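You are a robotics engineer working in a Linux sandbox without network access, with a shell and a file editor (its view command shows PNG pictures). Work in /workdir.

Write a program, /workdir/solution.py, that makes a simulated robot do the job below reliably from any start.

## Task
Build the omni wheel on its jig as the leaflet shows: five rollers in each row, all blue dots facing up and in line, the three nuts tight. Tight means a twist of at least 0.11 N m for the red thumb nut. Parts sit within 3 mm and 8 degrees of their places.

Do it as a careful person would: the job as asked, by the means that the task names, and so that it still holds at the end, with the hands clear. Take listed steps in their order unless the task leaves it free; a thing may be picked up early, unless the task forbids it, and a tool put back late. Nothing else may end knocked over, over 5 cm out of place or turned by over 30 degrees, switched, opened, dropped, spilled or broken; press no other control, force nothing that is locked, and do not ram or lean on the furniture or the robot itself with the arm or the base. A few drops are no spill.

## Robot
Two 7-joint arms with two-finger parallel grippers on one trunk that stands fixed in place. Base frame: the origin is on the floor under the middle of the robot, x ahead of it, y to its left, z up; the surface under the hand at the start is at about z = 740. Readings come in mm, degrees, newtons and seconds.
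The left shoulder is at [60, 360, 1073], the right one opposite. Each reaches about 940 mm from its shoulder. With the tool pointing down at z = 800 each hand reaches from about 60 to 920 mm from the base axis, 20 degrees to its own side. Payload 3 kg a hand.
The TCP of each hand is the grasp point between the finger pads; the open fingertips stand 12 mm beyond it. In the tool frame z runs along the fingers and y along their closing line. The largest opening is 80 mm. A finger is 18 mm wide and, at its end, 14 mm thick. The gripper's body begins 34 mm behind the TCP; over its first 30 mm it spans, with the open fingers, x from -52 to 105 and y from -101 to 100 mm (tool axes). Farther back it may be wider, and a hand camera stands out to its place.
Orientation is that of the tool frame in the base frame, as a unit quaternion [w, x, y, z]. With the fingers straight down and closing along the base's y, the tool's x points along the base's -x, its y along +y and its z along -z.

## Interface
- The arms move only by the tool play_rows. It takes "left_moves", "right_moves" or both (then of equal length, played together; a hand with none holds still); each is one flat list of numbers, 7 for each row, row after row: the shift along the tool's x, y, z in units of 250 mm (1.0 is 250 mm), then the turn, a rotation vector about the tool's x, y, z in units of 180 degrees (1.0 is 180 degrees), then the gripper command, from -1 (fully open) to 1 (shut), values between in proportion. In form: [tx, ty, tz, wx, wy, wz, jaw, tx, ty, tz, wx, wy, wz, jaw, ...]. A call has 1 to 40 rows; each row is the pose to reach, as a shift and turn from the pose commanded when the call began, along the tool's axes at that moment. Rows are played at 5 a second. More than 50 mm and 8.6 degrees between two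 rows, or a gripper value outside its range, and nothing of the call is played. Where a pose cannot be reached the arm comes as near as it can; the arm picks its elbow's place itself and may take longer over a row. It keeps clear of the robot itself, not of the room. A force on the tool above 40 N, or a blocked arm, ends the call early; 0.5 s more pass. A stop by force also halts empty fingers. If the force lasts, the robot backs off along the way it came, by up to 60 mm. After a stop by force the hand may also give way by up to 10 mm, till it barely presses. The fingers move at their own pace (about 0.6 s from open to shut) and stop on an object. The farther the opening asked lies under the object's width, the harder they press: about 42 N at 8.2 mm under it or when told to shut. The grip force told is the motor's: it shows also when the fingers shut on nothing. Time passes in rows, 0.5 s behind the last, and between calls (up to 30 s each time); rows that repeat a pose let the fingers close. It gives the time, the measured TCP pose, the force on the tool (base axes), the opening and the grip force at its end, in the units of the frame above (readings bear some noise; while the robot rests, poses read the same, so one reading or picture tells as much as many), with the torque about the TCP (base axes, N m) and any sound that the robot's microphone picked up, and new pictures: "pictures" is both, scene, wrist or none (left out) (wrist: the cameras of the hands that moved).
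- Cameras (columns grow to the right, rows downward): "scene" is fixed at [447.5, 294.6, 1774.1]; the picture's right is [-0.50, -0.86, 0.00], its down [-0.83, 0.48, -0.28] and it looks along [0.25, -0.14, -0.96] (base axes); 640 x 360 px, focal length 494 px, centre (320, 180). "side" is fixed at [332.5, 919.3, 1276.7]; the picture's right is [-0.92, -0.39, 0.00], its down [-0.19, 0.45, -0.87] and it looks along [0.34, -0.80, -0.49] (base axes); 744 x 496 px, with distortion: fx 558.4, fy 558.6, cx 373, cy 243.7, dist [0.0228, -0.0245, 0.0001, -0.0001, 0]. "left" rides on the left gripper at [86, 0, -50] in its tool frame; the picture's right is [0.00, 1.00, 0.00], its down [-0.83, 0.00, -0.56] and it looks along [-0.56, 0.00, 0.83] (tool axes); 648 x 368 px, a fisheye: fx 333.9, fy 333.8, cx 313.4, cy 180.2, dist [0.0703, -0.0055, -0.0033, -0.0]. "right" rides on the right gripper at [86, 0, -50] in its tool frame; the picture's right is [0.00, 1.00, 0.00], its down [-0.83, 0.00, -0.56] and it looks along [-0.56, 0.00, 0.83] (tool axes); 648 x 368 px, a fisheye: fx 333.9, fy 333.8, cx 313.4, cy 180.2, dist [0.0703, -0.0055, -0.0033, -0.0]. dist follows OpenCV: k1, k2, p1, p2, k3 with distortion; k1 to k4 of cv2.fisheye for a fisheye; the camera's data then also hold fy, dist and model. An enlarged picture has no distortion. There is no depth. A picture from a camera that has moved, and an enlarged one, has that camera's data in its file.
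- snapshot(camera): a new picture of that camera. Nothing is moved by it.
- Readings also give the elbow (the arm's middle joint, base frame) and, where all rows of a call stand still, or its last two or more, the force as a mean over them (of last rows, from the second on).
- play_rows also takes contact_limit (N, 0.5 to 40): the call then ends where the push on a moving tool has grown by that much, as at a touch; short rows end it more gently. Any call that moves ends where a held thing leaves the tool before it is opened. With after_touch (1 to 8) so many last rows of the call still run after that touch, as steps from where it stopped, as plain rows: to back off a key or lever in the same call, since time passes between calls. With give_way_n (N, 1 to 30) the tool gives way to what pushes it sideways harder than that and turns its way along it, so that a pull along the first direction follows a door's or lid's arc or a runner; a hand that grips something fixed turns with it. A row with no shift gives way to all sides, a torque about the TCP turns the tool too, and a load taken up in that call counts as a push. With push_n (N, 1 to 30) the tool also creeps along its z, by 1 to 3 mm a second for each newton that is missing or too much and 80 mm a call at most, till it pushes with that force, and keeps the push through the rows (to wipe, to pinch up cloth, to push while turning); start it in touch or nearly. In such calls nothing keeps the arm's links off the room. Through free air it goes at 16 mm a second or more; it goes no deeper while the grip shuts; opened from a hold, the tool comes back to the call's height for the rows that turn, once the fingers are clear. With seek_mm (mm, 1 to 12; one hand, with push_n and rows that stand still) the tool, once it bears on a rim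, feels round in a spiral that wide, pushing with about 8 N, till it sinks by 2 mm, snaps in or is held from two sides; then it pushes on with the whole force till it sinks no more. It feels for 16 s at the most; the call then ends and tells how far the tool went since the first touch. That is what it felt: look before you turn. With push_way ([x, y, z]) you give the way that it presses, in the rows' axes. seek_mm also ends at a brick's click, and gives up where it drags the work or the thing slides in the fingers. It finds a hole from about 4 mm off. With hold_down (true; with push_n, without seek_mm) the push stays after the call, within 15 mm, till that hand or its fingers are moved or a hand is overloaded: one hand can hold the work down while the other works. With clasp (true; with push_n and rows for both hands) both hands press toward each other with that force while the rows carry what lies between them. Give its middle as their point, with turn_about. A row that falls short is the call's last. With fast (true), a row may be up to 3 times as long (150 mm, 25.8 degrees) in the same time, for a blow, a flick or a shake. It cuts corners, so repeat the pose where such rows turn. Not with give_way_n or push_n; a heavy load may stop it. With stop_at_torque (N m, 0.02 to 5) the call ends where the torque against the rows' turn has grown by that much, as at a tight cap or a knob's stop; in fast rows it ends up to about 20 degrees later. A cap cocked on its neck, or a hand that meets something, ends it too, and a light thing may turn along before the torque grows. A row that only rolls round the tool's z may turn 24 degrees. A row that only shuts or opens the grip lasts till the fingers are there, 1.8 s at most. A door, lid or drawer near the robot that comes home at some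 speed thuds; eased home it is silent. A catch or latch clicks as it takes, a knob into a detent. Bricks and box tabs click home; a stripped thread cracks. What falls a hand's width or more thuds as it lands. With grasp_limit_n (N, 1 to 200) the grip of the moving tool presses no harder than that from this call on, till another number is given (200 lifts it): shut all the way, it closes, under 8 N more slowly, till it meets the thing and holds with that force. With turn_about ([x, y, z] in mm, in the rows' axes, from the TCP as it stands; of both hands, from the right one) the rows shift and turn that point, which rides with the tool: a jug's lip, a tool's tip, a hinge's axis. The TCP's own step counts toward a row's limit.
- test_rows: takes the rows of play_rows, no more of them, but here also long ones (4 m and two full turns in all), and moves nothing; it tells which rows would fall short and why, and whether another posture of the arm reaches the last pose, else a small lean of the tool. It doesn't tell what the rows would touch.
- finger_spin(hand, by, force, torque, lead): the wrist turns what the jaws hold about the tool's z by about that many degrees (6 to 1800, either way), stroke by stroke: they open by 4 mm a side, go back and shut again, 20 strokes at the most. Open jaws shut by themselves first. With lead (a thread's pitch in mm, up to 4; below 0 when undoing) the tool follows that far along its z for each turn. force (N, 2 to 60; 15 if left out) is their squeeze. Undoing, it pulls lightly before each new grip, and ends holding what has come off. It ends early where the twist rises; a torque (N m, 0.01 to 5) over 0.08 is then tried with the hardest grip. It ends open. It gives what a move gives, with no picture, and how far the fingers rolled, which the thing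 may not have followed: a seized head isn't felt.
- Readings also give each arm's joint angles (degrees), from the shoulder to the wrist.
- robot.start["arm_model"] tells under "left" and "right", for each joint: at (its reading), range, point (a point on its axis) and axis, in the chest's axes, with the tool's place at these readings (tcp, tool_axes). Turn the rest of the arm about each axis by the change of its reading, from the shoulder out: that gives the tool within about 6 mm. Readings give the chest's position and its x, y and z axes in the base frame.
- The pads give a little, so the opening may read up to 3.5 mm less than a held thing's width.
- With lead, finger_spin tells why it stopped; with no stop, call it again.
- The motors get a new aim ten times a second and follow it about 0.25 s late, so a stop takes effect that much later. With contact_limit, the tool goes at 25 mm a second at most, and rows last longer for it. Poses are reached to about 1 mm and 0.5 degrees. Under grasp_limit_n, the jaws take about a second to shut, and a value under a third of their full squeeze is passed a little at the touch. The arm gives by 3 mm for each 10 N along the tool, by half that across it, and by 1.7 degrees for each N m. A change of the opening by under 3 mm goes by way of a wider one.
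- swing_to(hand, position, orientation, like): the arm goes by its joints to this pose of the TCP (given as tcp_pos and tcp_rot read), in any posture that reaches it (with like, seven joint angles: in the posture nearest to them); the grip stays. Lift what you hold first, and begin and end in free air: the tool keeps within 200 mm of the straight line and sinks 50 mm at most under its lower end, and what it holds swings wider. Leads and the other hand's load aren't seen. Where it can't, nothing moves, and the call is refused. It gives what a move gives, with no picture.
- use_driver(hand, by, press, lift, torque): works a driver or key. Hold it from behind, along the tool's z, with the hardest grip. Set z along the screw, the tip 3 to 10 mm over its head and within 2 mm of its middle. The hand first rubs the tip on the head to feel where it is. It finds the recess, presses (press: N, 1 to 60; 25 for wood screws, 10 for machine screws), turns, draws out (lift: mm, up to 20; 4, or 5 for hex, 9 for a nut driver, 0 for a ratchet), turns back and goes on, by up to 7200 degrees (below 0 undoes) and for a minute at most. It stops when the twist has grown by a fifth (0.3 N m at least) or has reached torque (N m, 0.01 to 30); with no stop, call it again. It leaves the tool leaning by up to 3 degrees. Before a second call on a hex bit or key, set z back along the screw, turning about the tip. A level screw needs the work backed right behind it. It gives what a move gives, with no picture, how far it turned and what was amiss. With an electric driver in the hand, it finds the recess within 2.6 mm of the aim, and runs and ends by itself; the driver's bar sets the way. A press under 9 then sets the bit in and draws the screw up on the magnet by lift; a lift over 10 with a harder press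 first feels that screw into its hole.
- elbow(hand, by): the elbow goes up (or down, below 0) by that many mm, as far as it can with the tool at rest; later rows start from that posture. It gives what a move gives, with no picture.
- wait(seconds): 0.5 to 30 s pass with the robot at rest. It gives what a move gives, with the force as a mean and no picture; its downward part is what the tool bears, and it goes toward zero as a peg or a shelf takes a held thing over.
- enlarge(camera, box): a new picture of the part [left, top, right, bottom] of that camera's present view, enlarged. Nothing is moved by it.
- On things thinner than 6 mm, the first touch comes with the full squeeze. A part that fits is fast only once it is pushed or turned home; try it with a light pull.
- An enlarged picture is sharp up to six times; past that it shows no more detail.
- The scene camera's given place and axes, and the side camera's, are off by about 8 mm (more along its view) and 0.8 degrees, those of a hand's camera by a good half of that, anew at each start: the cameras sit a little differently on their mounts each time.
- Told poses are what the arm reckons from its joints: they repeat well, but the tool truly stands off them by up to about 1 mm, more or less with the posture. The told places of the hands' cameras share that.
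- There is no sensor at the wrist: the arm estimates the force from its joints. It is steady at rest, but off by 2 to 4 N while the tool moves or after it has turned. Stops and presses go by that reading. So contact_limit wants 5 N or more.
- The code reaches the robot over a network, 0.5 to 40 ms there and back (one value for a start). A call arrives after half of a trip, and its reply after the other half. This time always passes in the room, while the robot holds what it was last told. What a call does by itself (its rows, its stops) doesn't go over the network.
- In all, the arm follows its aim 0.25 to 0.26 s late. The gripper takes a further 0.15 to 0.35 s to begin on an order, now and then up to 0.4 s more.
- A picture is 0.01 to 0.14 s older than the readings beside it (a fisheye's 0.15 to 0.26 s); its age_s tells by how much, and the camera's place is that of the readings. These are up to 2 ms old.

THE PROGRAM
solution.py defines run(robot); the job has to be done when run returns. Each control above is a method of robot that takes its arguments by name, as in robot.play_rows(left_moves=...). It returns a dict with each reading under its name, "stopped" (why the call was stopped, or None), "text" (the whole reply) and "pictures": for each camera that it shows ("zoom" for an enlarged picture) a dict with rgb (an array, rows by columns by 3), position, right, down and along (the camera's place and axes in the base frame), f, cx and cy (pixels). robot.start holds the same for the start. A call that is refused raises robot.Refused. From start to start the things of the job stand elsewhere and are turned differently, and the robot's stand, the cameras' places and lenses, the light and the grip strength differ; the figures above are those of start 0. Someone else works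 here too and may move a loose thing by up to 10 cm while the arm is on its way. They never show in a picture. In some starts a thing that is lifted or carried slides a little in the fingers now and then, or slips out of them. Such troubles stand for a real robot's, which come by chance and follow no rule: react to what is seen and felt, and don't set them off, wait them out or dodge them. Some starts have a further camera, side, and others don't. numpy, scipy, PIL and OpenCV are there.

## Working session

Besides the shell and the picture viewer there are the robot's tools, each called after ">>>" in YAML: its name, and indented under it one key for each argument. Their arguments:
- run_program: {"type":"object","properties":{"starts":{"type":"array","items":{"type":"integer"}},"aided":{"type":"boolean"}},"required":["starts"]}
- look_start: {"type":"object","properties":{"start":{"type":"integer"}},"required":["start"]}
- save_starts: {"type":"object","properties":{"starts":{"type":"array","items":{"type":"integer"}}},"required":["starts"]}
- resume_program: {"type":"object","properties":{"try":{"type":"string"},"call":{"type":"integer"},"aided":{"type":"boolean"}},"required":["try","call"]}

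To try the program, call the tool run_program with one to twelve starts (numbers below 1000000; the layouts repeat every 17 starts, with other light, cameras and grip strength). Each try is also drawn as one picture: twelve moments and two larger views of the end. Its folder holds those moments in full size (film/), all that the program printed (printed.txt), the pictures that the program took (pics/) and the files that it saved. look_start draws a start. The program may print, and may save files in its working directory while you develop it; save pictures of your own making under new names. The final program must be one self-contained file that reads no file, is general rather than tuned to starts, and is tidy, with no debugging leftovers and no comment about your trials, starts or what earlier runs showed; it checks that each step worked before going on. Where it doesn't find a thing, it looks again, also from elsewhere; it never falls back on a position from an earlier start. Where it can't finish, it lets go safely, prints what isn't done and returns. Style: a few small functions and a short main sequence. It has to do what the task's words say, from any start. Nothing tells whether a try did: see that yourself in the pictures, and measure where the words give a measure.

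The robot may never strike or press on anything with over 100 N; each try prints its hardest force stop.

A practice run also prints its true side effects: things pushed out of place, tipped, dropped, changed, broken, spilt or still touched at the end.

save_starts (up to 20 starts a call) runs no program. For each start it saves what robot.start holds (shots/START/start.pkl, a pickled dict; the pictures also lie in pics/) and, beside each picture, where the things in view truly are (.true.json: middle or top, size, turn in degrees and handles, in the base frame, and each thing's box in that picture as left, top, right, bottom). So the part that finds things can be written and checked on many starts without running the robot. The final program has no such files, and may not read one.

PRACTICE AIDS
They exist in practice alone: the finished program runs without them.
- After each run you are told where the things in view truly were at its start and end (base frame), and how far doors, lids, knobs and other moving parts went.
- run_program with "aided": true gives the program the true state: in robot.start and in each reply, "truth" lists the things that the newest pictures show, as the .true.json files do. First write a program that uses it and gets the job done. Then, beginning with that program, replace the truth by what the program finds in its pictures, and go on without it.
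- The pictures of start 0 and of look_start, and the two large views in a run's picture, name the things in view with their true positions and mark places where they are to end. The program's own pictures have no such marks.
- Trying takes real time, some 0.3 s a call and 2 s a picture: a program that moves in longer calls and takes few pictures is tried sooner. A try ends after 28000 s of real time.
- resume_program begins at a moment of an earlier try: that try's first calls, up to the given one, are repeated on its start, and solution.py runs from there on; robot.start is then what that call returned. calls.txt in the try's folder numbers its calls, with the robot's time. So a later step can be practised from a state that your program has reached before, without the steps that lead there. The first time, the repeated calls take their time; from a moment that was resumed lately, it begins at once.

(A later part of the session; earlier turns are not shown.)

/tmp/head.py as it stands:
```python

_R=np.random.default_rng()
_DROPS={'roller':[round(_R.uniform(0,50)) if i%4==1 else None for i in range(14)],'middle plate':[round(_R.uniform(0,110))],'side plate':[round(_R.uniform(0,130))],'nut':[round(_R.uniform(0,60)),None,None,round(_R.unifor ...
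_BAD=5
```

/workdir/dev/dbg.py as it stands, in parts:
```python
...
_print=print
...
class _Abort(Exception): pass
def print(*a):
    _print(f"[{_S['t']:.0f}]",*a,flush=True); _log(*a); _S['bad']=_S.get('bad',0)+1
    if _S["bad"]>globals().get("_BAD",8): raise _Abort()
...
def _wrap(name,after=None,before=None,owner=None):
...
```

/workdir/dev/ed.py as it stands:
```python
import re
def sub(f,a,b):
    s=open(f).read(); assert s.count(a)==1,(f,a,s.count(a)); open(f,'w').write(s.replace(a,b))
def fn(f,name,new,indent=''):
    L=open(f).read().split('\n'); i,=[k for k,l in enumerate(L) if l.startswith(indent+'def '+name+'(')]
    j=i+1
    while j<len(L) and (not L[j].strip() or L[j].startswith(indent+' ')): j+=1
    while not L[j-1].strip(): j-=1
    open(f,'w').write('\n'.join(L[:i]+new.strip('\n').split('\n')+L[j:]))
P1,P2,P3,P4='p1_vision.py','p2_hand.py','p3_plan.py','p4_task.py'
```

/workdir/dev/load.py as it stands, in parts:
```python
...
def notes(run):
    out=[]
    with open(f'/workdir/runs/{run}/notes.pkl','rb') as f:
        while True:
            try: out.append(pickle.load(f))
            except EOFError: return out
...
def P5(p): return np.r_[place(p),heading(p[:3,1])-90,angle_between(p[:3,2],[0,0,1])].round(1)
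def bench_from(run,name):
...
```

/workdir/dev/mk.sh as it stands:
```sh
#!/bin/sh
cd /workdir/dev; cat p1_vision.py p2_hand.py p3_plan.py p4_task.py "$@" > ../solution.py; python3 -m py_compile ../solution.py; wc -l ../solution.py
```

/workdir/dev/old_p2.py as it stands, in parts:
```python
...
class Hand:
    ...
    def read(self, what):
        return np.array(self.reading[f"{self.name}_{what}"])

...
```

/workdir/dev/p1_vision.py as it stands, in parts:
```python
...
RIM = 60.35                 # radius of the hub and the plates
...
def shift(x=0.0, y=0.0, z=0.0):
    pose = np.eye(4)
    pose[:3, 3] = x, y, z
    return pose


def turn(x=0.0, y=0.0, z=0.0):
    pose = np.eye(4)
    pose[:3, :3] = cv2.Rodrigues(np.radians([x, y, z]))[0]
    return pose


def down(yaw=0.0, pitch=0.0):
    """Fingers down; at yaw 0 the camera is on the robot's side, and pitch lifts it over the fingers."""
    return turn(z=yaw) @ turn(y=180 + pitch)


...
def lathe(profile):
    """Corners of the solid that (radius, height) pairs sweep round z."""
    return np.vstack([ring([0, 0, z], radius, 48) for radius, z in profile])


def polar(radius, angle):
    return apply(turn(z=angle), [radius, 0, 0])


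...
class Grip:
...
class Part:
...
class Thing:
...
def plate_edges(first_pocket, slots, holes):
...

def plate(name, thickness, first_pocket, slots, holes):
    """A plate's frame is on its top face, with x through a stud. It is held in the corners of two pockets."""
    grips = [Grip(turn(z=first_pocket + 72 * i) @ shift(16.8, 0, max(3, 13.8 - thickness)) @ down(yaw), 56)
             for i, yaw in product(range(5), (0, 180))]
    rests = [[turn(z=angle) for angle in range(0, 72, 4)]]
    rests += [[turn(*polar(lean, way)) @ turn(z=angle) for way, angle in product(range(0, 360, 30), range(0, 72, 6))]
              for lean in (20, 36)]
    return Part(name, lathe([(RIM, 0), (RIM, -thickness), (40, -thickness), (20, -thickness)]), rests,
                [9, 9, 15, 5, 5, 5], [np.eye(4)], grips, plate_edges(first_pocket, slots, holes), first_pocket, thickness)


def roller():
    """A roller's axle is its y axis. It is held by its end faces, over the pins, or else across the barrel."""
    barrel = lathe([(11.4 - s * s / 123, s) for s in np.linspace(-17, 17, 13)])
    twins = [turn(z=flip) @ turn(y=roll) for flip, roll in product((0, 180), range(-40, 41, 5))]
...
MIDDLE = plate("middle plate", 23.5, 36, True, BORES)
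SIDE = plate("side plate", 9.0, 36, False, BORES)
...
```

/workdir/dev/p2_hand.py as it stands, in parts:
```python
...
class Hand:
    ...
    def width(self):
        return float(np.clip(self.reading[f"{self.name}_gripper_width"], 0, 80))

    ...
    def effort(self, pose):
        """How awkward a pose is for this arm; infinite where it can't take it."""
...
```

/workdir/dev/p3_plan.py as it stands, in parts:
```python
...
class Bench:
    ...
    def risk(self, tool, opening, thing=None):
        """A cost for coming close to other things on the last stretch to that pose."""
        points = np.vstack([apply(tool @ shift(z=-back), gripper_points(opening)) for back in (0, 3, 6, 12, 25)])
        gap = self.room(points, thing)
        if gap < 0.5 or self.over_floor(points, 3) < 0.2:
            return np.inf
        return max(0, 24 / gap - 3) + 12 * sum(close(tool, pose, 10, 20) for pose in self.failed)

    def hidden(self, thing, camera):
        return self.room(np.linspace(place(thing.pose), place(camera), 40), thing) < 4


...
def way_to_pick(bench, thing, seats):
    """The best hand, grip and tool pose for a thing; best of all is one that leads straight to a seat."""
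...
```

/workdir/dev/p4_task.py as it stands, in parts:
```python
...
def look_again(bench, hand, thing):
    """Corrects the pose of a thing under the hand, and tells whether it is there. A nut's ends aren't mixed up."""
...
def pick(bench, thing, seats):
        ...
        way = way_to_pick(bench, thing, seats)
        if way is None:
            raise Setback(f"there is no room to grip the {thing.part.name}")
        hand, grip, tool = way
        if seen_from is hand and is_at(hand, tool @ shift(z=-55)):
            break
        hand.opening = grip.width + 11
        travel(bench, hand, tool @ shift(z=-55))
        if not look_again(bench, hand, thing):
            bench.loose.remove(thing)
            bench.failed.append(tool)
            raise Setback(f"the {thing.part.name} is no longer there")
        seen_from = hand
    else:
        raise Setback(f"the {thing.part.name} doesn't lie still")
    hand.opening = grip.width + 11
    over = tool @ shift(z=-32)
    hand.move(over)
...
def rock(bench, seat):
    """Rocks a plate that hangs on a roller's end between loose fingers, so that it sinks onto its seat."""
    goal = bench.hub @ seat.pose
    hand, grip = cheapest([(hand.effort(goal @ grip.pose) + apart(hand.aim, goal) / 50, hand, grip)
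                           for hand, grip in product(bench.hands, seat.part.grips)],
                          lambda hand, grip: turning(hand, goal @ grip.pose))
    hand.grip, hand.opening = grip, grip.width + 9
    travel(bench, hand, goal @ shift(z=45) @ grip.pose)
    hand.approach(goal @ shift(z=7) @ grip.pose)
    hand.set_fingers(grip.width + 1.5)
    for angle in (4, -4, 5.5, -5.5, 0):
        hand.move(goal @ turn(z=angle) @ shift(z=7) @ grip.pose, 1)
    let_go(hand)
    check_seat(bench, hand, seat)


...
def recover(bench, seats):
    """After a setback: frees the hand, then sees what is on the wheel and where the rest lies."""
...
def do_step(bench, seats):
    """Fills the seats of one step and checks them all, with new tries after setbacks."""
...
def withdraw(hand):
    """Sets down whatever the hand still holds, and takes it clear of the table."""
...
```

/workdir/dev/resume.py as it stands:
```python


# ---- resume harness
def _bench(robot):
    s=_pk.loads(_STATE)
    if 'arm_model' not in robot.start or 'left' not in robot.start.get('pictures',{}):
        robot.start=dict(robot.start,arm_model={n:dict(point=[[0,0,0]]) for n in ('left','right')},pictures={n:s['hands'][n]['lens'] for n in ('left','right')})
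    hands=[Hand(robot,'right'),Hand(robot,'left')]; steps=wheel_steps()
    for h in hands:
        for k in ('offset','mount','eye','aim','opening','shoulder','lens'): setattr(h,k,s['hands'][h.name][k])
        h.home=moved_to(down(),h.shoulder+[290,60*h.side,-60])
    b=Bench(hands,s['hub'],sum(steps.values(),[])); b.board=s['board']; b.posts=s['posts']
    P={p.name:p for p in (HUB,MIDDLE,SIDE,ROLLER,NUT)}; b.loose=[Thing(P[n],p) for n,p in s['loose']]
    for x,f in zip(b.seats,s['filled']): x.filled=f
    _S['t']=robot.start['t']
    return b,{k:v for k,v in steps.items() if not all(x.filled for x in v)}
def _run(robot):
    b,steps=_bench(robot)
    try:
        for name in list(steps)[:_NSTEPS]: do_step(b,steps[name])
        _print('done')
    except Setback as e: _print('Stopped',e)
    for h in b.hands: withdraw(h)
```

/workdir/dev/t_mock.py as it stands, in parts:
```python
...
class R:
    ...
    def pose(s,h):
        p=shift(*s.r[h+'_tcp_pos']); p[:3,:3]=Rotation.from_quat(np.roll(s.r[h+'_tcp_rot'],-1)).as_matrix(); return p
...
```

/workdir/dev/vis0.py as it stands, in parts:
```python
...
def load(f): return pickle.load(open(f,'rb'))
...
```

View /tmp/a.png

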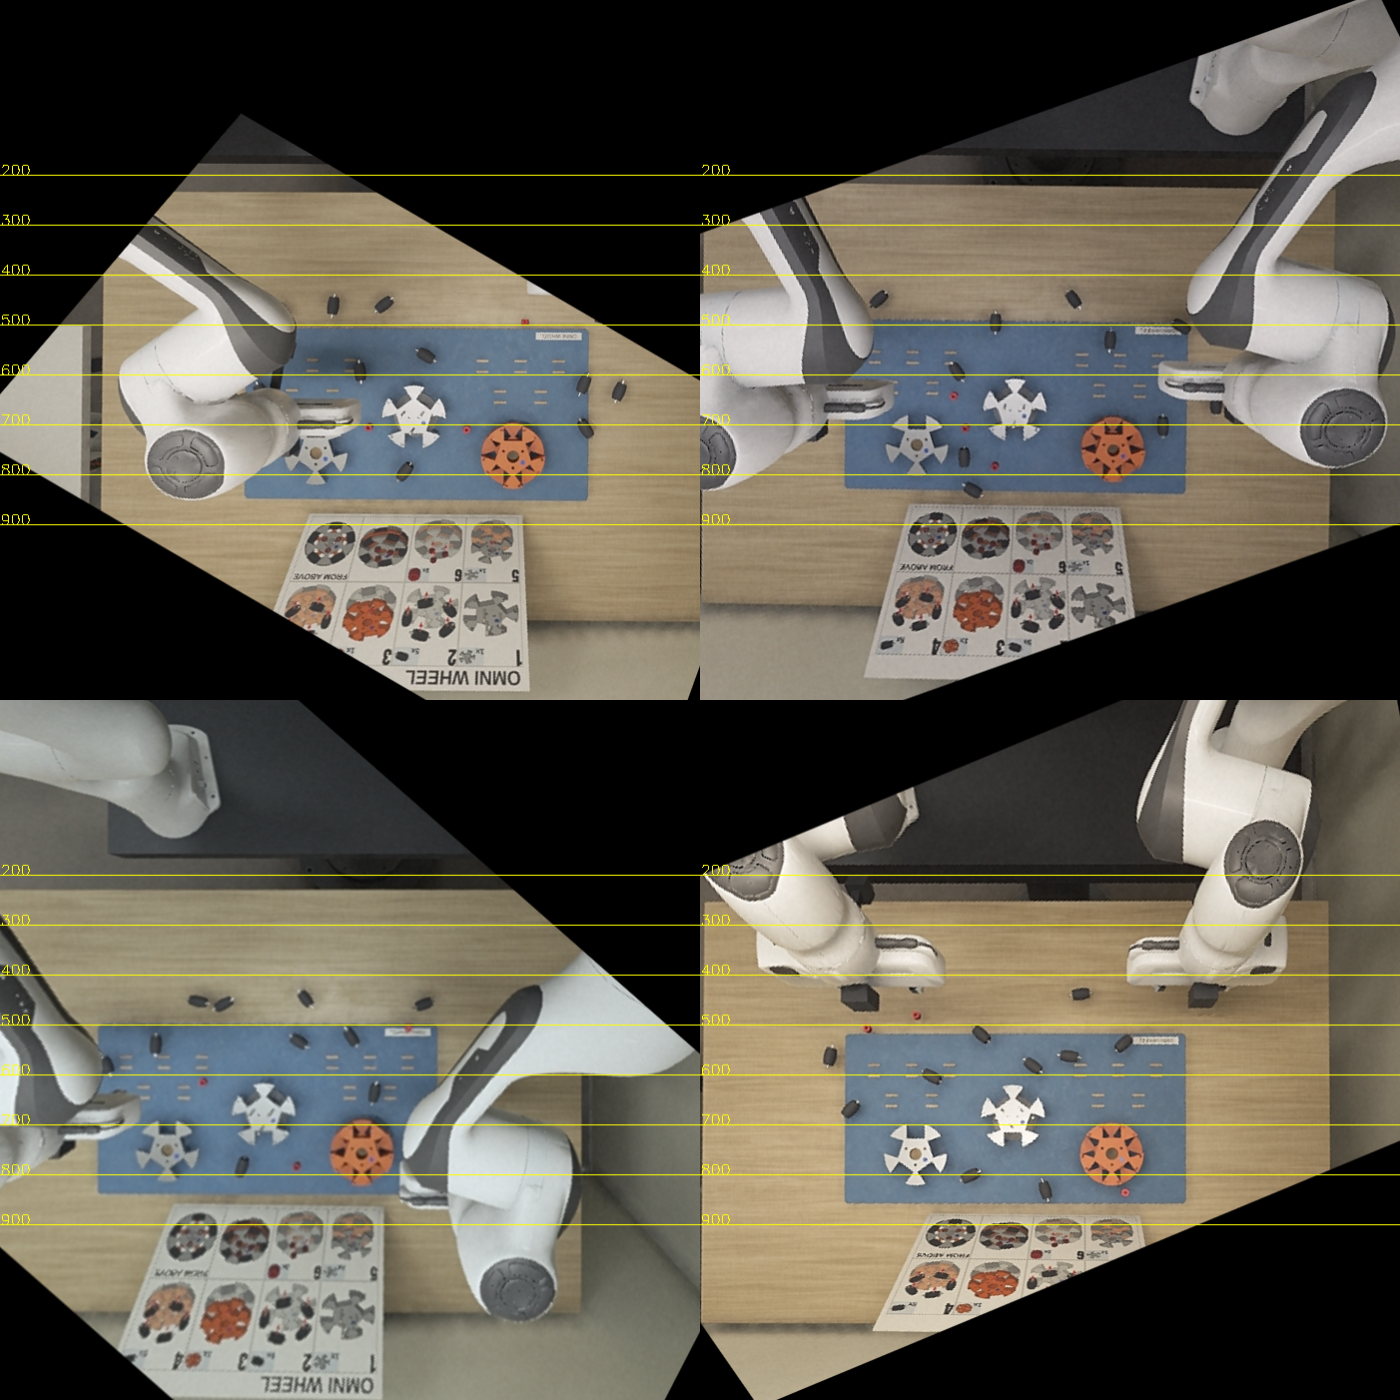

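```bash
cd /workdir/dev && cat > /tmp/e.py <<'E'
from ed import *
fn(P1,'plate','''
def plate(name, thickness, first_pocket, slots, holes):
    """A plate's frame is on its top face, with x through a stud. It is held in two pockets, aslant if it leans."""
    ways = [(turn(z=first_pocket + 72 * i), yaw) for i, yaw in product(range(5), (0, 180))]
    grips = [Grip(side @ shift(16.8, 0, max(3, 13.8 - thickness)) @ down(yaw), 56) for side, yaw in ways]
    grips += [Grip(side @ shift(15.6) @ down(yaw, pitch) @ shift(z=-4.7), 58, abs(pitch) / 5, pitch)
              for (side, yaw), pitch in product(ways, (-28, -14, 14, 28))]
    rests = [[turn(z=angle) for angle in range(0, 72, 4)]]
    rests += [[turn(*polar(lean, way)) @ turn(z=angle) for way, angle in product(range(0, 360, 30), range(0, 72, 6))]
              for lean in (20, 36, 50)]
    hull = lathe([(RIM, 0), (RIM, -thickness), (40, -thickness), (20, -thickness)])
    return Part(name, hull, rests, [9, 9, 15, 5, 5, 5], [np.eye(4)], grips, plate_edges(first_pocket, slots, holes),
                first_pocket, thickness)
''')
sub(P4,'''        if not look_again(bench, hand, thing):
            bench.loose.remove(thing)''','''        if not look_again(bench, hand, thing) and not bench.hidden(thing, hand.aim @ hand.eye):
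            bench.loose.remove(thing)''')
sub(P4,'''for hand, grip in product(bench.hands, seat.part.grips)],''','''for hand, grip in product(bench.hands, seat.part.grips) if not grip.drawback],''')
E
PYTHONPATH=. python3 /tmp/e.py
cat > mid.py <<'E'


def _run(robot):
    b,steps=_bench(robot); seats=list(steps.values())[0]
    for h in b.hands: h.aim,h.opening=h.pose(),h.width()
    b.loose=[t for t in b.loose if t.part is not seats[0].part]
    try:
        recover(b,seats)
        for name in list(steps)[:_NSTEPS]: do_step(b,steps[name])
        _print('done')
    except Setback as e: _print('Stopped',e)
    for h in b.hands: withdraw(h)
_BAD=2
E
cat > mkm.py <<'E'
import sys,os
run,step,n,t=sys.argv[1:5]
open('/tmp/head.py','w').write(f"\n_STATE={open(f'/workdir/runs/{run}/step{step}.state','rb').read()!r}\n_NSTEPS={n}\n")
os.system('./mk.sh dbg.py /tmp/head.py resume.py mid.py '+' '.join(sys.argv[5:]))
for l in open(f'/workdir/runs/{run}/calls.txt'):
    if abs(float(l.split()[1])-float(t))<3: print(l[:80].strip())
E
python3 mkm.py 027_start4 5 1 317
cat > /tmp/t.py <<'E'
exec(open('/workdir/dev/load.py').read())
for run,st,i,part in (('027_start4','step5',114,MIDDLE),('027_start5','step11',191,SIDE)):
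    b,steps=bench_from(run,st); n=[n for n in notes(run) if n['id']==i][0]
    b.loose=[t for t in b.loose if t.part is not part]; t=Thing(part,n['found'][1]); b.loose.append(t)
    w=way_to_pick(b,t,steps[part.name]); print(w and (w[0].name,w[1].pitch,P5(w[2]),w[0].effort(w[2]),b.risk(w[2],69,t)))
E
python3 /tmp/t.py
```

```text
1420 ../solution.py
233 314.2 s play_rows
234 315.7 s play_rows
235 317.2 s play_rows
236 317.3 s snapshot
237 318.6 s play_rows
('right', -28, array([708.6, -17.1, 813. ,  38.1, 174.5]), np.float64(4.117518667142846), 0)
('right', -14, array([ 715.2, -103.6,  790.3,  -45.7,  148.1]), np.float64(7.664014729380176), 0)
```

>>> resume_program:
  try: "027_start4"
  call: 236
  aided: true

```text
start 4: the program ran to its end; ended at 393 s after 43 calls; force stops 0; side effects: none; picture: runs/028_start4/film.png
truly, at the start (base frame, mm): orange middle plate middle [747.0, 120.0, 774.0], turned -90.0 degrees; silver side plate middle [748.0, -260.0, 767.0], turned -90.0 degrees; black roller middle [664.0, 326.0, 751.0], turned -179.0 degrees; black roller middle [508.0, -111.0, 759.0], turned 180.0 degrees; black roller middle [539.0, 114.0, 759.0], turned 177.0 degrees; black roller middle [706.0, 220.0, 759.0], turned 2.0 degrees; black roller middle [510.0, 253.0, 759.0], turned -120.0 degrees; black roller middle [460.0, 42.0, 751.0], turned 36.0 degrees; black roller middle [465.0, -343.0, 751.0], turned -47.0 degrees; black roller middle [605.0, -185.0, 760.0], turned -147.0 degrees; black roller middle [839.0, -151.0, 759.0], turned -119.0 degrees; black roller middle [774.0, -169.0, 759.0], turned -179.0 degrees; red thumb nut middle [792.0, -109.0, 753.0], turned -173.0 degrees; red thumb nut middle [717.0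, -168.0, 753.0], turned 122.0 degrees; red thumb nut middle [654.0, -192.0, 753.0], turned -78.0 degrees; silver wheel hub middle [674.0, -70.0, 791.0], turned -90.0 degrees
truly, at the end (base frame, mm): orange middle plate middle [676.0, -69.0, 790.0], turned -90.0 degrees; silver side plate middle [748.0, -260.0, 767.0], turned -90.0 degrees; black roller middle [664.0, 326.0, 751.0], turned -179.0 degrees; black roller middle [634.0, -100.0, 776.0], turned 126.0 degrees; black roller middle [691.0, -21.0, 776.0], turned 162.0 degrees; black roller middle [706.0, 220.0, 759.0], turned 2.0 degrees; black roller middle [510.0, 253.0, 759.0], turned -120.0 degrees; black roller middle [460.0, 42.0, 751.0], turned 36.0 degrees; black roller middle [465.0, -343.0, 751.0], turned -47.0 degrees; black roller middle [634.0, -39.0, 776.0], turned -126.0 degrees; black roller middle [726.0, -70.0, 776.0], turned -90.0 degrees; black roller middle [692.0, -118.0, 776.0], turned -162.0 degrees; red thumb nut middle [792.0, -109.0, 753.0], turned -173.0 degrees; red thumb nut middle [427.0, -50.0, 745.0], turned 152.0 degrees; red thumb nut middle [654.0, -192.0, 753.0], turned -78.0 degrees
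done
```

```bash
cd /workdir/dev; cut -c1-240 ../runs/028_start4/log.txt; python3 mkm.py 027_start5 11 1 657
```

```text
[319|318]   SEAT 5 False 5.6 v1 0.13 [ 0.05 -0.51  5.59  0.5   0.62  0.58]
[319|326]    rec v3 side plate [738. -94. 849.] -> None
[326|338]    rec v5 side plate [719. -10. 799.] -> middle plate [718.7  -9.6 799.5 -31.1  33.5] 0.85
[326|342]    rec v6 side plate [801. -99. 798.] -> None
[326|342] SURVEY missing [0, 0, 0, 0] n 10
[326|342] STEP middle plate
[326|343] PICK middle plate [718.   -9.8 800.9 -31.1  33.5]
[336|350]    rec v7 middle plate [718. -10. 801.] -> middle plate [718.7 -10.1 799.4 -31.1  33.4] 0.96
[346|362] PICKED middle plate left grip 11 w 57.1 [733.   -8.8 830.3   6.8 156.3] J [15.0, 61.6, 14.9, 60.6, 11.9, 62.1, 21.0]
[353|372]   play left False miss [-0.04 -0.22 -0.96 -0.08  0.23  0.04] F [1.3, 0.6, -1.9] w 57.1 ['stopped in row 9 (left hand): contact']
[356|376]    rec v8 middle plate [371. 125. 764.] -> middle plate [372.6 124.5 763.1  17.    0. ] 0.95
[356|376] PUT [371.6 125.6 823.   52.9 166. ]
[356|376] PICK middle plate [372.3 124.1 763.5  17.    0. ]
[359|380]    rec v9 middle plate [372. 124. 764.] -> middle plate [372.7 123.8 762.9  17.    0.1] 0.96
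[366|388] PICKED middle plate left grip 8 w 56.1 [388.1 118.4 798.6 -19.  179.9] J [51.9, 14.1, -12.8, 153.1, 14.0, 13.7, 6.9]
[371|396]   load v10 0.96 [ 0.64  0.68 -0.65  0.19 -0.18  0.42]
[377|405]   lined [ 0.63  0.01 42.   -0.03  0.26  0.1 ]
[381|415]   play left False miss [-0.33 -1.47 -2.19 -0.19  0.41 -0.02] F [-0.1, -1.4, 0.4] w 56.1 ['stopped in row 18 (left hand): contact']
[382|418] FITTED middle plate 5 left twist -1 [ 0.29 -0.21  1.38  0.44  0.22  0.32] F [0.4, 0.2, -1.7]
[385|423]   SEAT 5 True 0.1 v11 0.94 [ 0.22 -0.17  0.05  0.17  0.07  0.08]
[387|425]   SEAT 5 True 0.3 v12 0.96 [0.41 0.13 0.31 0.14 0.08 0.06]
[388|426]   swing right 0.9s [ 0.1   0.1   0.1   0.11 -0.11 -0.11] [-11.9, -44.0, 0.3, 166.6, 0.2, 57.2, -11.9] []
[393|429]   swing left 3.7s [-0.2   0.24 -0.4   0.11  0.23  0.23] [-11.1, -43.1, -0.7, 166.0, -0.5, 57.3, -11.6] []
1420 ../solution.py
484 655.3 s play_rows
485 656.8 s play_rows
486 656.8 s snapshot
487 658.4 s play_rows
488 659.9 s play_rows
```

>>> resume_program:
  try: "027_start5"
  call: 486
  aided: true

```text
start 5: the program ran to its end; ended at 741 s after 49 calls; force stops 0; side effects: none; picture: runs/029_start5/film.png
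truly, at the start (base frame, mm): orange middle plate middle [747.0, 170.0, 774.0], turned -90.0 degrees; silver side plate middle [748.0, -210.0, 767.0], turned -90.0 degrees; black roller middle [640.0, 242.0, 759.0], turned -112.0 degrees; black roller middle [511.0, 126.0, 759.0], turned -32.0 degrees; black roller middle [582.0, 222.0, 759.0], turned 101.0 degrees; black roller middle [642.0, 393.0, 751.0], turned -69.0 degrees; black roller middle [473.0, 155.0, 751.0], turned 143.0 degrees; black roller middle [624.0, 87.0, 759.0], turned -24.0 degrees; black roller middle [464.0, -60.0, 751.0], turned 129.0 degrees; black roller middle [458.0, -128.0, 751.0], turned 104.0 degrees; black roller middle [786.0, -21.0, 759.0], turned -119.0 degrees; black roller middle [572.0, -371.0, 755.0], turned 97.0 degrees; red thumb nut middle [715.0, 338.0, 745.0], turned 180.0 degrees; red thumb nut middle [431.0, 236.0, 745.0], turned 160.0 degrees; red thumb nut middle [523.0, -263.0, 753.0], turned -32.0 degrees; silver wheel hub middle [674.0, -20.0, 791.0], turned -90.0 degrees
truly, at the end (base frame, mm): orange middle plate middle [675.0, -19.0, 790.0], turned -90.0 degrees; silver side plate middle [677.0, -20.0, 807.0], turned -90.0 degrees; black roller middle [691.0, -68.0, 776.0], turned -162.0 degrees; black roller middle [726.0, -20.0, 776.0], turned -90.0 degrees; black roller middle [625.0, -19.0, 799.0], turned 90.0 degrees; black roller middle [660.0, 29.0, 799.0], turned -162.0 degrees; black roller middle [659.0, -67.0, 799.0], turned -18.0 degrees; black roller middle [634.0, -49.0, 776.0], turned -54.0 degrees; black roller middle [691.0, 28.0, 776.0], turned 162.0 degrees; black roller middle [717.0, 10.0, 799.0], turned 126.0 degrees; black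 roller middle [634.0, 11.0, 776.0], turned -127.0 degrees; black roller middle [717.0, -49.0, 799.0], turned 54.0 degrees; red thumb nut middle [715.0, 338.0, 745.0], turned 180.0 degrees; red thumb nut middle [431.0, 236.0, 745.0], turned 160.0 degrees; red thumb nut middle [523.0, -263.0, 753.0], turned -32.0 degrees
done
```

```bash
cd /workdir/dev; cut -c1-240 ../runs/029_start5/log.txt; printf '\nfor _g in SIDE.grips:\n    if abs(_g.pitch)==14: _g.drawback=30\n' > /tmp/p28.py; python3 mkm.py 027_start5 11 1 657 /tmp/p28.py
```

```text
[659|620]   SEAT 11 False -1.6 v1 0.20 [ 0.15  0.38 -1.59  1.08 -0.52  0.51]
[659|627]    rec v3 side plate [729.   3. 858.] -> None
[659|633]    rec v4 side plate [729. -93. 858.] -> None
[669|643]    rec v6 side plate [704. -95. 795.] -> side plate [704.1 -94.9 795.2  -8.4  42.7] 0.92
[669|643] SURVEY missing [0, 0, 0, 0] n 4
[669|643] STEP side plate
[669|643] PICK side plate [703.9 -94.9 795.6  -8.4  42.7]
[675|649]    rec v7 side plate [704. -95. 796.] -> side plate [704.2 -95.2 795.6  -8.2  42.8] 0.94
[683|662] PICKED side plate right grip 43 w 56.4 [ 715.6 -104.   822.8  -45.6  147.9] J [0.6, 46.0, 18.8, 94.5, 29.5, 38.7, 31.5]
[693|679]    rec v8 side plate [404.   0. 750.] -> side plate [402.5   1.3 748.7  -7.5   0.2] 0.93
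[693|679] PUT [404.7  -0.8 807.9 -43.7 166. ]
[693|679] PICK side plate [402.1   1.6 749.2  -7.5   0.2]
[700|687]   swing right 3.5s [ 0.2   0.    0.   -0.11  0.11  0.  ] [-11.3, -43.9, -0.4, 166.5, -0.3, 57.4, -11.5] []
[705|694]    rec v9 side plate [402.   2. 749.] -> side plate [402.7   1.8 748.6  -7.5   0.1] 0.95
[719|711] PICKED side plate left grip 8 w 55.8 [414.6  -9.6 785.8 -43.5 179.9] J [23.6, 27.3, 19.7, 132.8, -23.1, 22.9, 19.3]
[722|718]   load v10 0.89 [-3.01  0.31 -0.61  0.13 -0.19  0.07]
[729|728]   lined [-0.45 -0.13 18.83 -0.11  0.58 -0.13]
[731|734] FITTED side plate 11 left twist -5 [-0.13 -0.33  7.2  -0.14  0.47 -0.13] F [-0.7, -3.0, 1.4]
[734|742]   SEAT 11 True 0.2 v11 0.90 [ 0.11 -0.54  0.21  0.04 -0.04  0.02]
[736|746]   SEAT 11 True -0.1 v12 0.89 [-0.38 -0.44 -0.08  0.14 -0.03  0.04]
[737|746]   swing right 0.8s [ 0.1  -0.2   0.    0.    0.11  0.  ] [-11.3, -43.8, -0.5, 166.5, -0.4, 57.4, -11.4] []
[741|751]   swing left 3.4s [ 0.13  0.11  0.1  -0.11 -0.11  0.34] [-11.1, -44.4, -0.4, 166.9, -0.5, 57.4, -11.5] []
1423 ../solution.py
484 655.3 s play_rows
485 656.8 s play_rows
486 656.8 s snapshot
487 658.4 s play_rows
488 659.9 s play_rows
```

>>> resume_program:
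  try: "027_start5"
  call: 486
  aided: true

```text
start 5: the program ran to its end; ended at 784 s after 71 calls; force stops 0; side effects: none; picture: runs/030_start5/film.png
truly, at the start (base frame, mm): orange middle plate middle [747.0, 170.0, 774.0], turned -90.0 degrees; silver side plate middle [748.0, -210.0, 767.0], turned -90.0 degrees; black roller middle [640.0, 242.0, 759.0], turned -112.0 degrees; black roller middle [511.0, 126.0, 759.0], turned -32.0 degrees; black roller middle [582.0, 222.0, 759.0], turned 101.0 degrees; black roller middle [642.0, 393.0, 751.0], turned -69.0 degrees; black roller middle [473.0, 155.0, 751.0], turned 143.0 degrees; black roller middle [624.0, 87.0, 759.0], turned -24.0 degrees; black roller middle [464.0, -60.0, 751.0], turned 129.0 degrees; black roller middle [458.0, -128.0, 751.0], turned 104.0 degrees; black roller middle [786.0, -21.0, 759.0], turned -119.0 degrees; black roller middle [572.0, -371.0, 755.0], turned 97.0 degrees; red thumb nut middle [715.0, 338.0, 745.0], turned 180.0 degrees; red thumb nut middle [431.0, 236.0, 745.0], turned 160.0 degrees; red thumb nut middle [523.0, -263.0, 753.0], turned -32.0 degrees; silver wheel hub middle [674.0, -20.0, 791.0], turned -90.0 degrees
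truly, at the end (base frame, mm): orange middle plate middle [676.0, -19.0, 790.0], turned -91.0 degrees; silver side plate middle [677.0, -20.0, 807.0], turned -91.0 degrees; black roller middle [690.0, -68.0, 776.0], turned -162.0 degrees; black roller middle [726.0, -20.0, 776.0], turned -90.0 degrees; black roller middle [624.0, -19.0, 799.0], turned 90.0 degrees; black roller middle [661.0, 29.0, 799.0], turned -162.0 degrees; black roller middle [659.0, -68.0, 799.0], turned -19.0 degrees; black roller middle [633.0, -49.0, 776.0], turned -55.0 degrees; black roller middle [691.0, 29.0, 776.0], turned 161.0 degrees; black roller middle [717.0, 10.0, 799.0], turned 125.0 degrees; black roller middle [634.0, 11.0, 776.0], turned -127.0 degrees; black roller middle [716.0, -49.0, 799.0], turned 53.0 degrees; red thumb nut middle [715.0, 338.0, 745.0], turned 180.0 degrees; red thumb nut middle [431.0, 236.0, 745.0], turned 160.0 degrees; red thumb nut middle [523.0, -263.0, 753.0], turned -32.0 degrees
[720] Trying again: the left hand didn't arrive: stopped in row 14 (left hand): the held thing left the tool; the commanded pose is now the measured one.
[748] Trying again: the side plate didn't come up.
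done
```

```bash
cd /workdir/dev; cut -c1-240 ../runs/030_start5/log.txt; python3 mkm.py 027_start6 6 1 467
```

```text
[659|5]   SEAT 11 False -2.0 v1 0.19 [ 0.55  0.31 -2.04  0.73 -0.74  0.07]
[659|13]    rec v3 side plate [729.   1. 858.] -> None
[659|19]    rec v4 side plate [729. -95. 858.] -> None
[669|30]    rec v6 side plate [704. -95. 795.] -> side plate [704.1 -95.  795.3  -8.4  42.7] 0.9
[669|30] SURVEY missing [0, 0, 0, 0] n 4
[669|30] STEP side plate
[669|30] PICK side plate [703.9 -94.9 795.5  -8.4  42.7]
[675|36]    rec v7 side plate [704. -95. 796.] -> side plate [704.1 -95.2 795.7  -8.3  42.8] 0.91
[684|49] PICKED side plate right grip 42 w 57.4 [ 714.6 -103.3  823.1  -45.6  155.7] J [6.4, 42.1, 15.1, 102.1, 22.7, 22.8, 40.3]
[693|65]    rec v8 side plate [404.  -0. 752.] -> side plate [403.1   0.3 748.3  -7.7   0.1] 0.92
[693|65] PUT [394.8   8.6 804.2 -43.7 152. ]
[693|65] PICK side plate [401.9   1.4 749.1  -7.7   0.1]
[702|75]   swing right 4.7s [ 0.    0.   -0.2  -0.11  0.11  0.11] [-11.4, -43.8, -0.3, 166.5, -0.2, 57.4, -11.4] []
[706|83]    rec v9 side plate [402.   1. 749.] -> side plate [403.4   0.5 748.6  -7.8   0.1] 0.95
[717|97] PICKED side plate left grip 8 w 55.8 [415.3 -10.9 785.9 -43.8 179.9] J [23.8, 27.4, 19.7, 132.6, -23.0, 22.9, 18.9]
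[720|105]   play left False miss [ 21.1  -13.66  -0.75   0.25   0.01   0.46] F [1.3, -1.7, 1.1] w 0.0 ['stopped in row 14 (left hand): the held thing left the tool; the commanded pose is now the measured one']
[720|105] Trying again: the left hand didn't arrive: stopped in row 14 (left hand): the held thing left the tool; the commanded pose is now the measured one.
[725|113]   SEAT 11 False -2.6 v10 0.16 [ 0.27 -0.57 -2.6  -0.88  0.84 -0.02]
[725|121]    rec v12 side plate [631. -18. 819.] -> side plate [631.6 -18.6 818.6   0.3   0.8] 1.0
[725|126]    rec v13 side plate [728. -24. 860.] -> None
[725|126] SURVEY missing [0, 0, 0, 0] n 4
[725|126] PICK side plate [631.6 -18.6 818.6   0.3   0.8]
[735|132]   swing left 3.4s [-0.27  0.11 -0.3   0.34  0.   -0.11] [-11.2, -44.2, -0.6, 166.7, -0.2, 57.6, -11.5] []
[739|137]    rec v14 side plate [632. -19. 819.] -> side plate [631.5 -18.9 818.8   0.3   0.6] 0.93
[748|158]   play right False miss [-0.7   0.08  0.33  0.07  0.27  0.1 ] F [-1.0, 1.8, 0.7] w 0.0 ['stopped in row 4 (right hand): the held thing left the tool; the commanded pose is now the measured one']
[748|158] Trying again: the side plate didn't come up.
[753|165]   SEAT 11 False 6.1 v15 0.17 [-0.51 -0.52  6.07 -0.78  0.34 -0.64]
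[753|172]    rec v17 side plate [625. -19. 818.] -> side plate [624.8 -18.6 817.8  -0.5   3.2] 0.99
[753|176]    rec v18 side plate [729. -97. 860.] -> None
[753|176] SURVEY missing [0, 0, 0, 0] n 4
[753|176] PICK side plate [624.8 -18.6 817.8  -0.5   3.2]
[760|182]    rec v19 side plate [625. -19. 818.] -> side plate [625.  -18.5 817.8  -0.5   3.2] 0.97
[767|197] PICKED side plate right grip 5 w 55.8 [607.9 -18.3 853.7  -0.5 176.8] J [17.3, 33.5, 15.9, 106.9, -16.9, 39.6, 44.0]
[769|202]   load v20 0.88 [ 2.46 -0.15  0.97  0.27  0.31  0.17]
[772|208]   lined [-0.34 -0.03 18.76 -0.09  0.17 -0.13]
[774|211] FITTED side plate 11 right twist -30 [ 0.07 -0.24  7.06 -0.09  0.17 -0.13] F [0.2, -1.1, -1.3]
[776|223]   SEAT 11 True 0.0 v21 0.89 [ 0.28 -0.12  0.01  0.04  0.16 -0.3 ]
[779|226]   SEAT 11 True -0.2 v22 0.91 [ 0.13 -0.27 -0.24 -0.    0.04 -0.28]
[783|231]   swing right 3.2s [ 0.4   0.    0.2  -0.    0.   -0.11] [-11.2, -44.0, -0.5, 166.7, -0.4, 57.4, -11.5] []
[784|231]   swing left 0.7s [-0.07  0.11  0.    0.23  0.   -0.  ] [-11.2, -44.3, -0.6, 166.8, -0.3, 57.6, -11.4] []
1420 ../solution.py
328 465.1 s play_rows
329 467.3 s play_rows
330 467.3 s snapshot
331 468.6 s play_rows
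```

```bash
cd /workdir/dev; cat > /tmp/one.py <<'E'

def _one(r,b,s): raise _Abort()
_wrap('fill_a_seat',_one)
E
python3 mkm.py 027_start6 6 1 467 /tmp/one.py; grep -n "" ../runs/027_start2/log.txt | sed -n '/DROPPED nut 30/,+40p' | cut -c1-200
```

```text
1423 ../solution.py
328 465.1 s play_rows
329 467.3 s play_rows
330 467.3 s snapshot
331 468.6 s play_rows
261:[696|957] DROPPED nut 30 [651.   73.9 863.3 -29.5   0.1] w 7.6 [('red thumb nu', [652.0, 73.0, 816.0], -86.0, 4)]
262:[696|957] Trying again: injected drop.
263:[702|963]   wheel v172 0.93 [ 0.23  0.19 38.06 -2.46]
264:[702|964]   SEAT 12 False 6.3 v173 0.01 [ 1.08 -0.19  6.29  0.01 -0.01 -0.  ]
265:[702|965]   SEAT 13 False 6.5 v174 0.00 [ 0.25 -2.21  6.5   0.09  0.1   0.03]
266:[702|967]   SEAT 14 False 0.1 v175 0.00 [0.05 0.1  0.08 0.02 0.   0.01]
267:[702|970]    rec v177 nut [650.  72. 823.] -> nut [652.1  71.8 815.6  -0.    0.3] 0.82
268:[702|970] SURVEY missing [0, 0, 0, 0] n 3
269:[702|970] PICK nut [652.1  71.8 815.6  -0.    0.3]
270:[708|976]    rec v178 nut [652.  72. 816.] -> nut [652.3  71.9 815.9  -0.    0.6] 0.95
271:[717|994] PICKED nut left grip 0 w 12.9 [652.1  72.2 856.4 -30.  179.4] J [11.7, 35.3, 15.6, 102.8, -12.6, 43.3, 3.9]
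272:[719|1001]   load v179 0.93 [ 4.85 -2.13 -2.02 -0.    8.9   0.  ]
273:[719|1001] Trying again: the nut has slid in the fingers.
274:[726|1011]   play left False miss [-0.19 -0.   -0.9   0.14  0.08  0.09] F [0.4, 0.9, 0.8] w 12.9 ['stopped in row 9 (left hand): contact']
275:[730|1015]    rec v180 nut [459.  96. 744.] -> nut [456.8  97.3 745.5  -0.    0.6] 0.93
276:[730|1015] PUT [456.4  99.9 810.6 -33.3 180. ]
277:[732|1018]   wheel v181 0.94 [ 0.31  0.27 38.27 -2.42]
278:[732|1020]   SEAT 12 False 6.2 v182 0.01 [ 1.25  0.67  6.15  0.02 -0.02 -0.1 ]
279:[732|1021]   SEAT 13 False -0.1 v183 0.00 [ 1.17 -0.73 -0.15  0.01  0.02  0.05]
280:[732|1022]   SEAT 14 False -0.0 v184 0.00 [ 0.03 -0.12 -0.02  0.02  0.01  0.01]
281:[732|1023] SURVEY missing [0, 0, 0, 0] n 3
282:[732|1024] PICK nut [456.7  97.4 745.7  -0.    0.6]
283:[738|1029]    rec v186 nut [457.  97. 746.] -> nut [457.6  97.1 744.6  -0.    0.6] 0.91
284:[746|1037] PICKED nut left grip 0 w 13.9 [456.5  97.6 786.2 -30.  179.4] J [18.0, 22.5, 12.8, 140.8, -17.2, 17.5, 16.1]
285:[750|1043]   load v187 0.96 [ 0.11 -1.84  0.01 -0.   -0.16 -0.  ]
286:[750|1044]   wheel v188 0.90 [ 0.27  0.3  38.1  -2.46]
287:[757|1053]   lined [ 0.22 -0.02 10.28  0.43 -0.08 -0.03]
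288:[758|1059]   play left False miss [-0.13 -0.48 -3.24 -0.12  0.07  0.2 ] F [-0.3, -1.3, 1.6] w 13.9 ['stopped in row 6 (left hand): contact']
289:[760|1065]   load v189 0.93 [ 0.01 -2.06  0.19 -0.   -0.36 -0.  ]
290:[760|1065] FITTED nut 13 left twist -5 [-0.11 -0.64  4.76  0.43 -0.27 -0.03] F [-2.2, 1.2, 6.0]
291:[768|1100]   SEAT 13 True 3.7 v190 0.98 [ 0.18  1.    3.67  0.21 -0.18 -0.02]
292:[768|1100] SCREW
293:[774|1105]   wheel v191 0.90 [ 0.29  0.11 38.14 -2.11]
294:[774|1107]   SEAT 13 True 4.1 v192 0.99 [-0.55  0.43  4.06 -0.44  0.17  0.05]
295:[789|1139]    stroke left 0.00 g 15.2 [] e [ 0.61 -1.35 -0.27] F [2.7, 2.6, -1.9]
296:[796|1161]    stroke left 0.00 g 18.1 [] e [ 0.18 -1.74 -0.17] F [1.6, 5.3, 2.8]
297:[802|1184]    stroke left 0.00 g 18.0 [] e [ 0.05 -1.49 -0.57] F [-1.5, 5.6, 2.6]
298:[809|1212]    stroke left 0.00 g 17.4 [] e [-0.11 -1.65 -0.67] F [0.5, 4.5, 1.6]
299:[816|1240]    stroke left 0.00 g 18.3 [] e [ 0.08 -1.39 -0.67] F [-0.6, 5.3, 1.1]
300:[822|1267]    stroke left 0.00 g 17.9 [] e [ 0.45 -1.19 -0.17] F [1.7, 5.0, 0.2]
301:[829|1296]    stroke left 0.00 g 16.5 [] e [-0.08 -1.56 -0.57] F [-1.2, 2.0, 1.5]
```

>>> resume_program:
  try: "027_start6"
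  call: 330
  aided: true

```text
start 6: the program ran to its end; ended at 511 s after 43 calls; force stops 0; side effects: none; picture: runs/031_start6/film.png
truly, at the start (base frame, mm): orange middle plate middle [747.0, 270.0, 774.0], turned -90.0 degrees; silver side plate middle [748.0, -110.0, 767.0], turned -90.0 degrees; black roller middle [566.0, 56.0, 759.0], turned 2.0 degrees; black roller middle [522.0, -18.0, 759.0], turned -133.0 degrees; black roller middle [451.0, 270.0, 751.0], turned 40.0 degrees; black roller middle [801.0, 73.0, 759.0], turned 27.0 degrees; black roller middle [527.0, 385.0, 759.0], turned 169.0 degrees; black roller middle [488.0, 188.0, 753.0], turned -11.0 degrees; black roller middle [683.0, 180.0, 759.0], turned 12.0 degrees; black roller middle [648.0, -19.0, 759.0], turned -144.0 degrees; black roller middle [428.0, -146.0, 751.0], turned 115.0 degrees; black roller middle [513.0, 110.0, 759.0], turned -148.0 degrees; red thumb nut middle [594.0, 6.0, 753.0], turned 177.0 degrees; red thumb nut middle [532.0, -84.0, 753.0], turned 93.0 degrees; red thumb nut middle [580.0, 102.0, 753.0], turned 108.0 degrees; silver wheel hub middle [674.0, 80.0, 791.0], turned -90.0 degrees
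truly, at the end (base frame, mm): orange middle plate middle [675.0, 80.0, 790.0], turned -90.0 degrees; silver side plate middle [748.0, -110.0, 767.0], turned -90.0 degrees; black roller middle [634.0, 50.0, 776.0], turned -54.0 degrees; black roller middle [716.0, 110.0, 799.0], turned -54.0 degrees; black roller middle [716.0, 50.0, 799.0], turned 54.0 degrees; black roller middle [726.0, 80.0, 776.0], turned 90.0 degrees; black roller middle [526.0, 382.0, 759.0], turned 169.0 degrees; black roller middle [659.0, 128.0, 799.0], turned 18.0 degrees; black roller middle [691.0, 129.0, 776.0], turned -18.0 degrees; black roller middle [634.0, 110.0, 776.0], turned -126.0 degrees; black roller middle [428.0, -146.0, 751.0], turned 115.0 degrees; black roller middle [691.0, 31.0, 776.0], turned -163.0 degrees; red thumb nut middle [426.0, -50.0, 745.0], turned 170.0 degrees; red thumb nut middle [532.0, -84.0, 753.0], turned 93.0 degrees; red thumb nut middle [457.0, 25.0, 745.0], turned 115.0 degrees; silver wheel hub middle [673.0, 80.0, 791.0], turned -90.0 degrees
aborted
```

```bash
cd /workdir/dev; cut -c1-240 ../runs/031_start6/log.txt
```

```text
[469|524]   wheel v1 0.92 [ 0.32  0.08 38.02 -0.21]
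[469|525]   SEAT 6 True 0.1 v2 0.78 [-0.18  0.38  0.07 -0.09 -0.    0.18]
[469|527]   SEAT 7 True 0.2 v3 0.79 [-0.25  0.61  0.19 -0.1  -0.   -0.41]
[469|528]   SEAT 8 False -0.0 v4 0.13 [-0.01  0.13 -0.04  0.08  0.    0.13]
[469|529]   SEAT 9 False 0.0 v5 0.01 [ 0.04  0.12  0.02  0.02  0.   -0.21]
[469|531]   SEAT 10 False -0.1 v6 0.05 [-0.09 -0.71 -0.12  0.11 -0.   -0.07]
[469|534]    rec v8 roller [632.  74. 806.] -> None
[469|536]    rec v9 roller [695. 218. 806.] -> None
[469|537]    rec v10 roller [719.  60. 806.] -> None
[473|542]    rec v12 roller [758.  52. 755.] -> roller [ 754.6   53.5  759.5 -217.8    0.3] 0.8
[477|548]    rec v14 roller [525. 383. 755.] -> roller [525.4 382.5 759.5  79.4   0.4] 0.88
[485|559]    rec v18 roller [ 425. -137.  755.] -> roller [ 426.8 -143.3  752.9   24.4    0.2] 0.85
[485|559] SURVEY missing [0, 0, 0, 0] n 7
[485|559] STEP roller
[485|560] PICK roller [ 754.7   53.5  759.4 -217.8    0.3]
[490|565]    rec v19 roller [755.  53. 759.] -> None
[497|574] PICKED roller left grip 0 w 32.9 [754.5  53.3 807.6 -37.8 179.7] J [21.9, 57.7, 2.9, 68.1, -3.2, 54.3, -12.6]
[499|578]   load v20 0.94 [ 0.11  2.14 -0.58 -0.27 -0.   -0.  ]
[499|579]   wheel v21 0.93 [ 0.5   0.15 38.34 -0.22]
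[506|589]   lined [-0.49 -0.13 14.7  -0.3   0.09  0.17]
[508|593] FITTED roller 10 left twist -11 [-0.22  0.19  0.   -0.3   0.09  0.17] F [-0.9, 0.2, -0.8]
[511|598]   SEAT 10 True 0.0 v22 0.78 [-0.29 -0.48  0.03  0.1  -0.   -0.16]
```

```bash
cd /workdir/dev; grep -h "YAW" ../runs/024_start2[56]/log.txt | cut -c1-220; grep -h "stroke" ../runs/024_start25/log.txt | grep -v "\[\] e" | cut -c1-200; awk 'length>120{print FILENAME":"FNR": "length}' p?_*.py; python3 -m pyflakes --version; python3 -m pycodestyle --version
```

```text
[988|2744] YAW [('red thumb ', [696.0, 78.0, 817.0], -156.0, 0), ('silver whe', [673.0, 79.0, 791.0], -92.0, 0)]
[1001|2768] YAW 16N [('red thumb ', [696.0, 78.0, 817.0], -157.0, 0), ('silver whe', [673.0, 79.0, 791.0], -92.0, 0)]
[1005|2783] YAW full [('red thumb ', [696.0, 78.0, 817.0], -157.0, 0), ('silver whe', [673.0, 79.0, 791.0], -92.0, 0)]
[1009|2788] YAW [('red thumb ', [665.0, 97.0, 817.0], -62.0, 0), ('silver whe', [673.0, 79.0, 791.0], -92.0, 0)]
[1019|2814] YAW 16N [('red thumb ', [665.0, 97.0, 817.0], -62.0, 0), ('silver whe', [673.0, 78.0, 791.0], -92.0, 0)]
[1024|2832] YAW full [('red thumb ', [665.0, 97.0, 817.0], -62.0, 0), ('silver whe', [673.0, 78.0, 791.0], -92.0, 0)]
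[1028|2839] YAW [('red thumb ', [664.0, 61.0, 817.0], -40.0, 0), ('silver whe', [673.0, 78.0, 791.0], -92.0, 0)]
[1040|2866] YAW 16N [('red thumb ', [664.0, 60.0, 817.0], -40.0, 0), ('silver whe', [673.0, 78.0, 791.0], -92.0, 0)]
[1044|2880] YAW full [('red thumb ', [664.0, 61.0, 817.0], -41.0, 0), ('silver whe', [673.0, 78.0, 791.0], -92.0, 0)]
[982|2877] YAW [('red thumb ', [697.0, -171.0, 817.0], -18.0, 0), ('silver whe', [674.0, -170.0, 791.0], -92.0, 0)]
[990|2897] YAW 16N [('red thumb ', [697.0, -170.0, 817.0], -18.0, 0), ('silver whe', [674.0, -170.0, 791.0], -92.0, 0)]
[994|2911] YAW full [('red thumb ', [697.0, -170.0, 817.0], -19.0, 0), ('silver whe', [674.0, -170.0, 791.0], -92.0, 0)]
[997|2915] YAW [('red thumb ', [666.0, -151.0, 817.0], 123.0, 0), ('silver whe', [674.0, -170.0, 791.0], -92.0, 0)]
[1008|2944] YAW 16N [('red thumb ', [666.0, -151.0, 817.0], 122.0, 0), ('silver whe', [674.0, -170.0, 791.0], -92.0, 0)]
[1012|2961] YAW full [('red thumb ', [666.0, -151.0, 817.0], 121.0, 0), ('silver whe', [674.0, -170.0, 791.0], -92.0, 0)]
[1018|2968] YAW [('red thumb ', [665.0, -188.0, 817.0], -82.0, 0), ('silver whe', [674.0, -170.0, 791.0], -92.0, 0)]
[1029|2990] YAW 16N [('red thumb ', [665.0, -188.0, 817.0], -82.0, 0), ('silver whe', [675.0, -170.0, 791.0], -92.0, 0)]
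[1033|3006] YAW full [('red thumb ', [665.0, -188.0, 817.0], -82.0, 0), ('silver whe', [674.0, -170.0, 791.0], -92.0, 0)]
[628|1569]    stroke left 0.20 g 32.8 [13.7, 13.7, 13.0, 12.8, 12.8, 12.9, 13.5, 13.3, 12.9, 13.5] e [ 0.05 -1.64  0.09] F [-2.2, 6.4, -0.6]
[770|2078]    stroke left 0.20 g 33.1 [13.5, 13.5, 12.9, 12.8, 12.8, 12.9, 13.7, 13.2, 12.9, 13.5] e [ 0.06 -0.16 -0.45] F [-3.4, 4.4, -2.8]
[919|2563]    stroke left 0.00 g 32.8 [13.3, 13.3, 13.3, 13.3, 13.3, 13.3, 13.5, 13.3, 12.9, 12.9] e [-0.57 -0.33 -0.25] F [-4.6, 4.5, -1.2]
[931|2608]    stroke left 0.20 g 33.1 [12.9, 13.5, 13.3, 12.9, 13.5, 13.3, 12.9, 13.5, 13.3, 12.9] e [-0.13 -0.09 -0.24] F [0.6, 3.2, -2.5]
[954|2674]    stroke left 0.20 g 33.3 [13.2, 13.7, 12.9, 13.0, 13.7, 13.0, 13.0, 13.7, 13.0, 13.0] e [-0.02 -1.9  -0.36] F [-1.2, 4.6, -2.6]
[979|2728]    stroke left 0.20 g 33.2 [13.5, 13.5, 12.9, 13.3, 13.5, 12.9, 13.3, 13.5, 12.9, 13.3] e [-0.17 -0.29 -0.38] F [-3.5, 3.9, -1.9]
p2_hand.py:124: 121
python3.13: No module named pyflakes
python3.13: No module named pycodestyle
```

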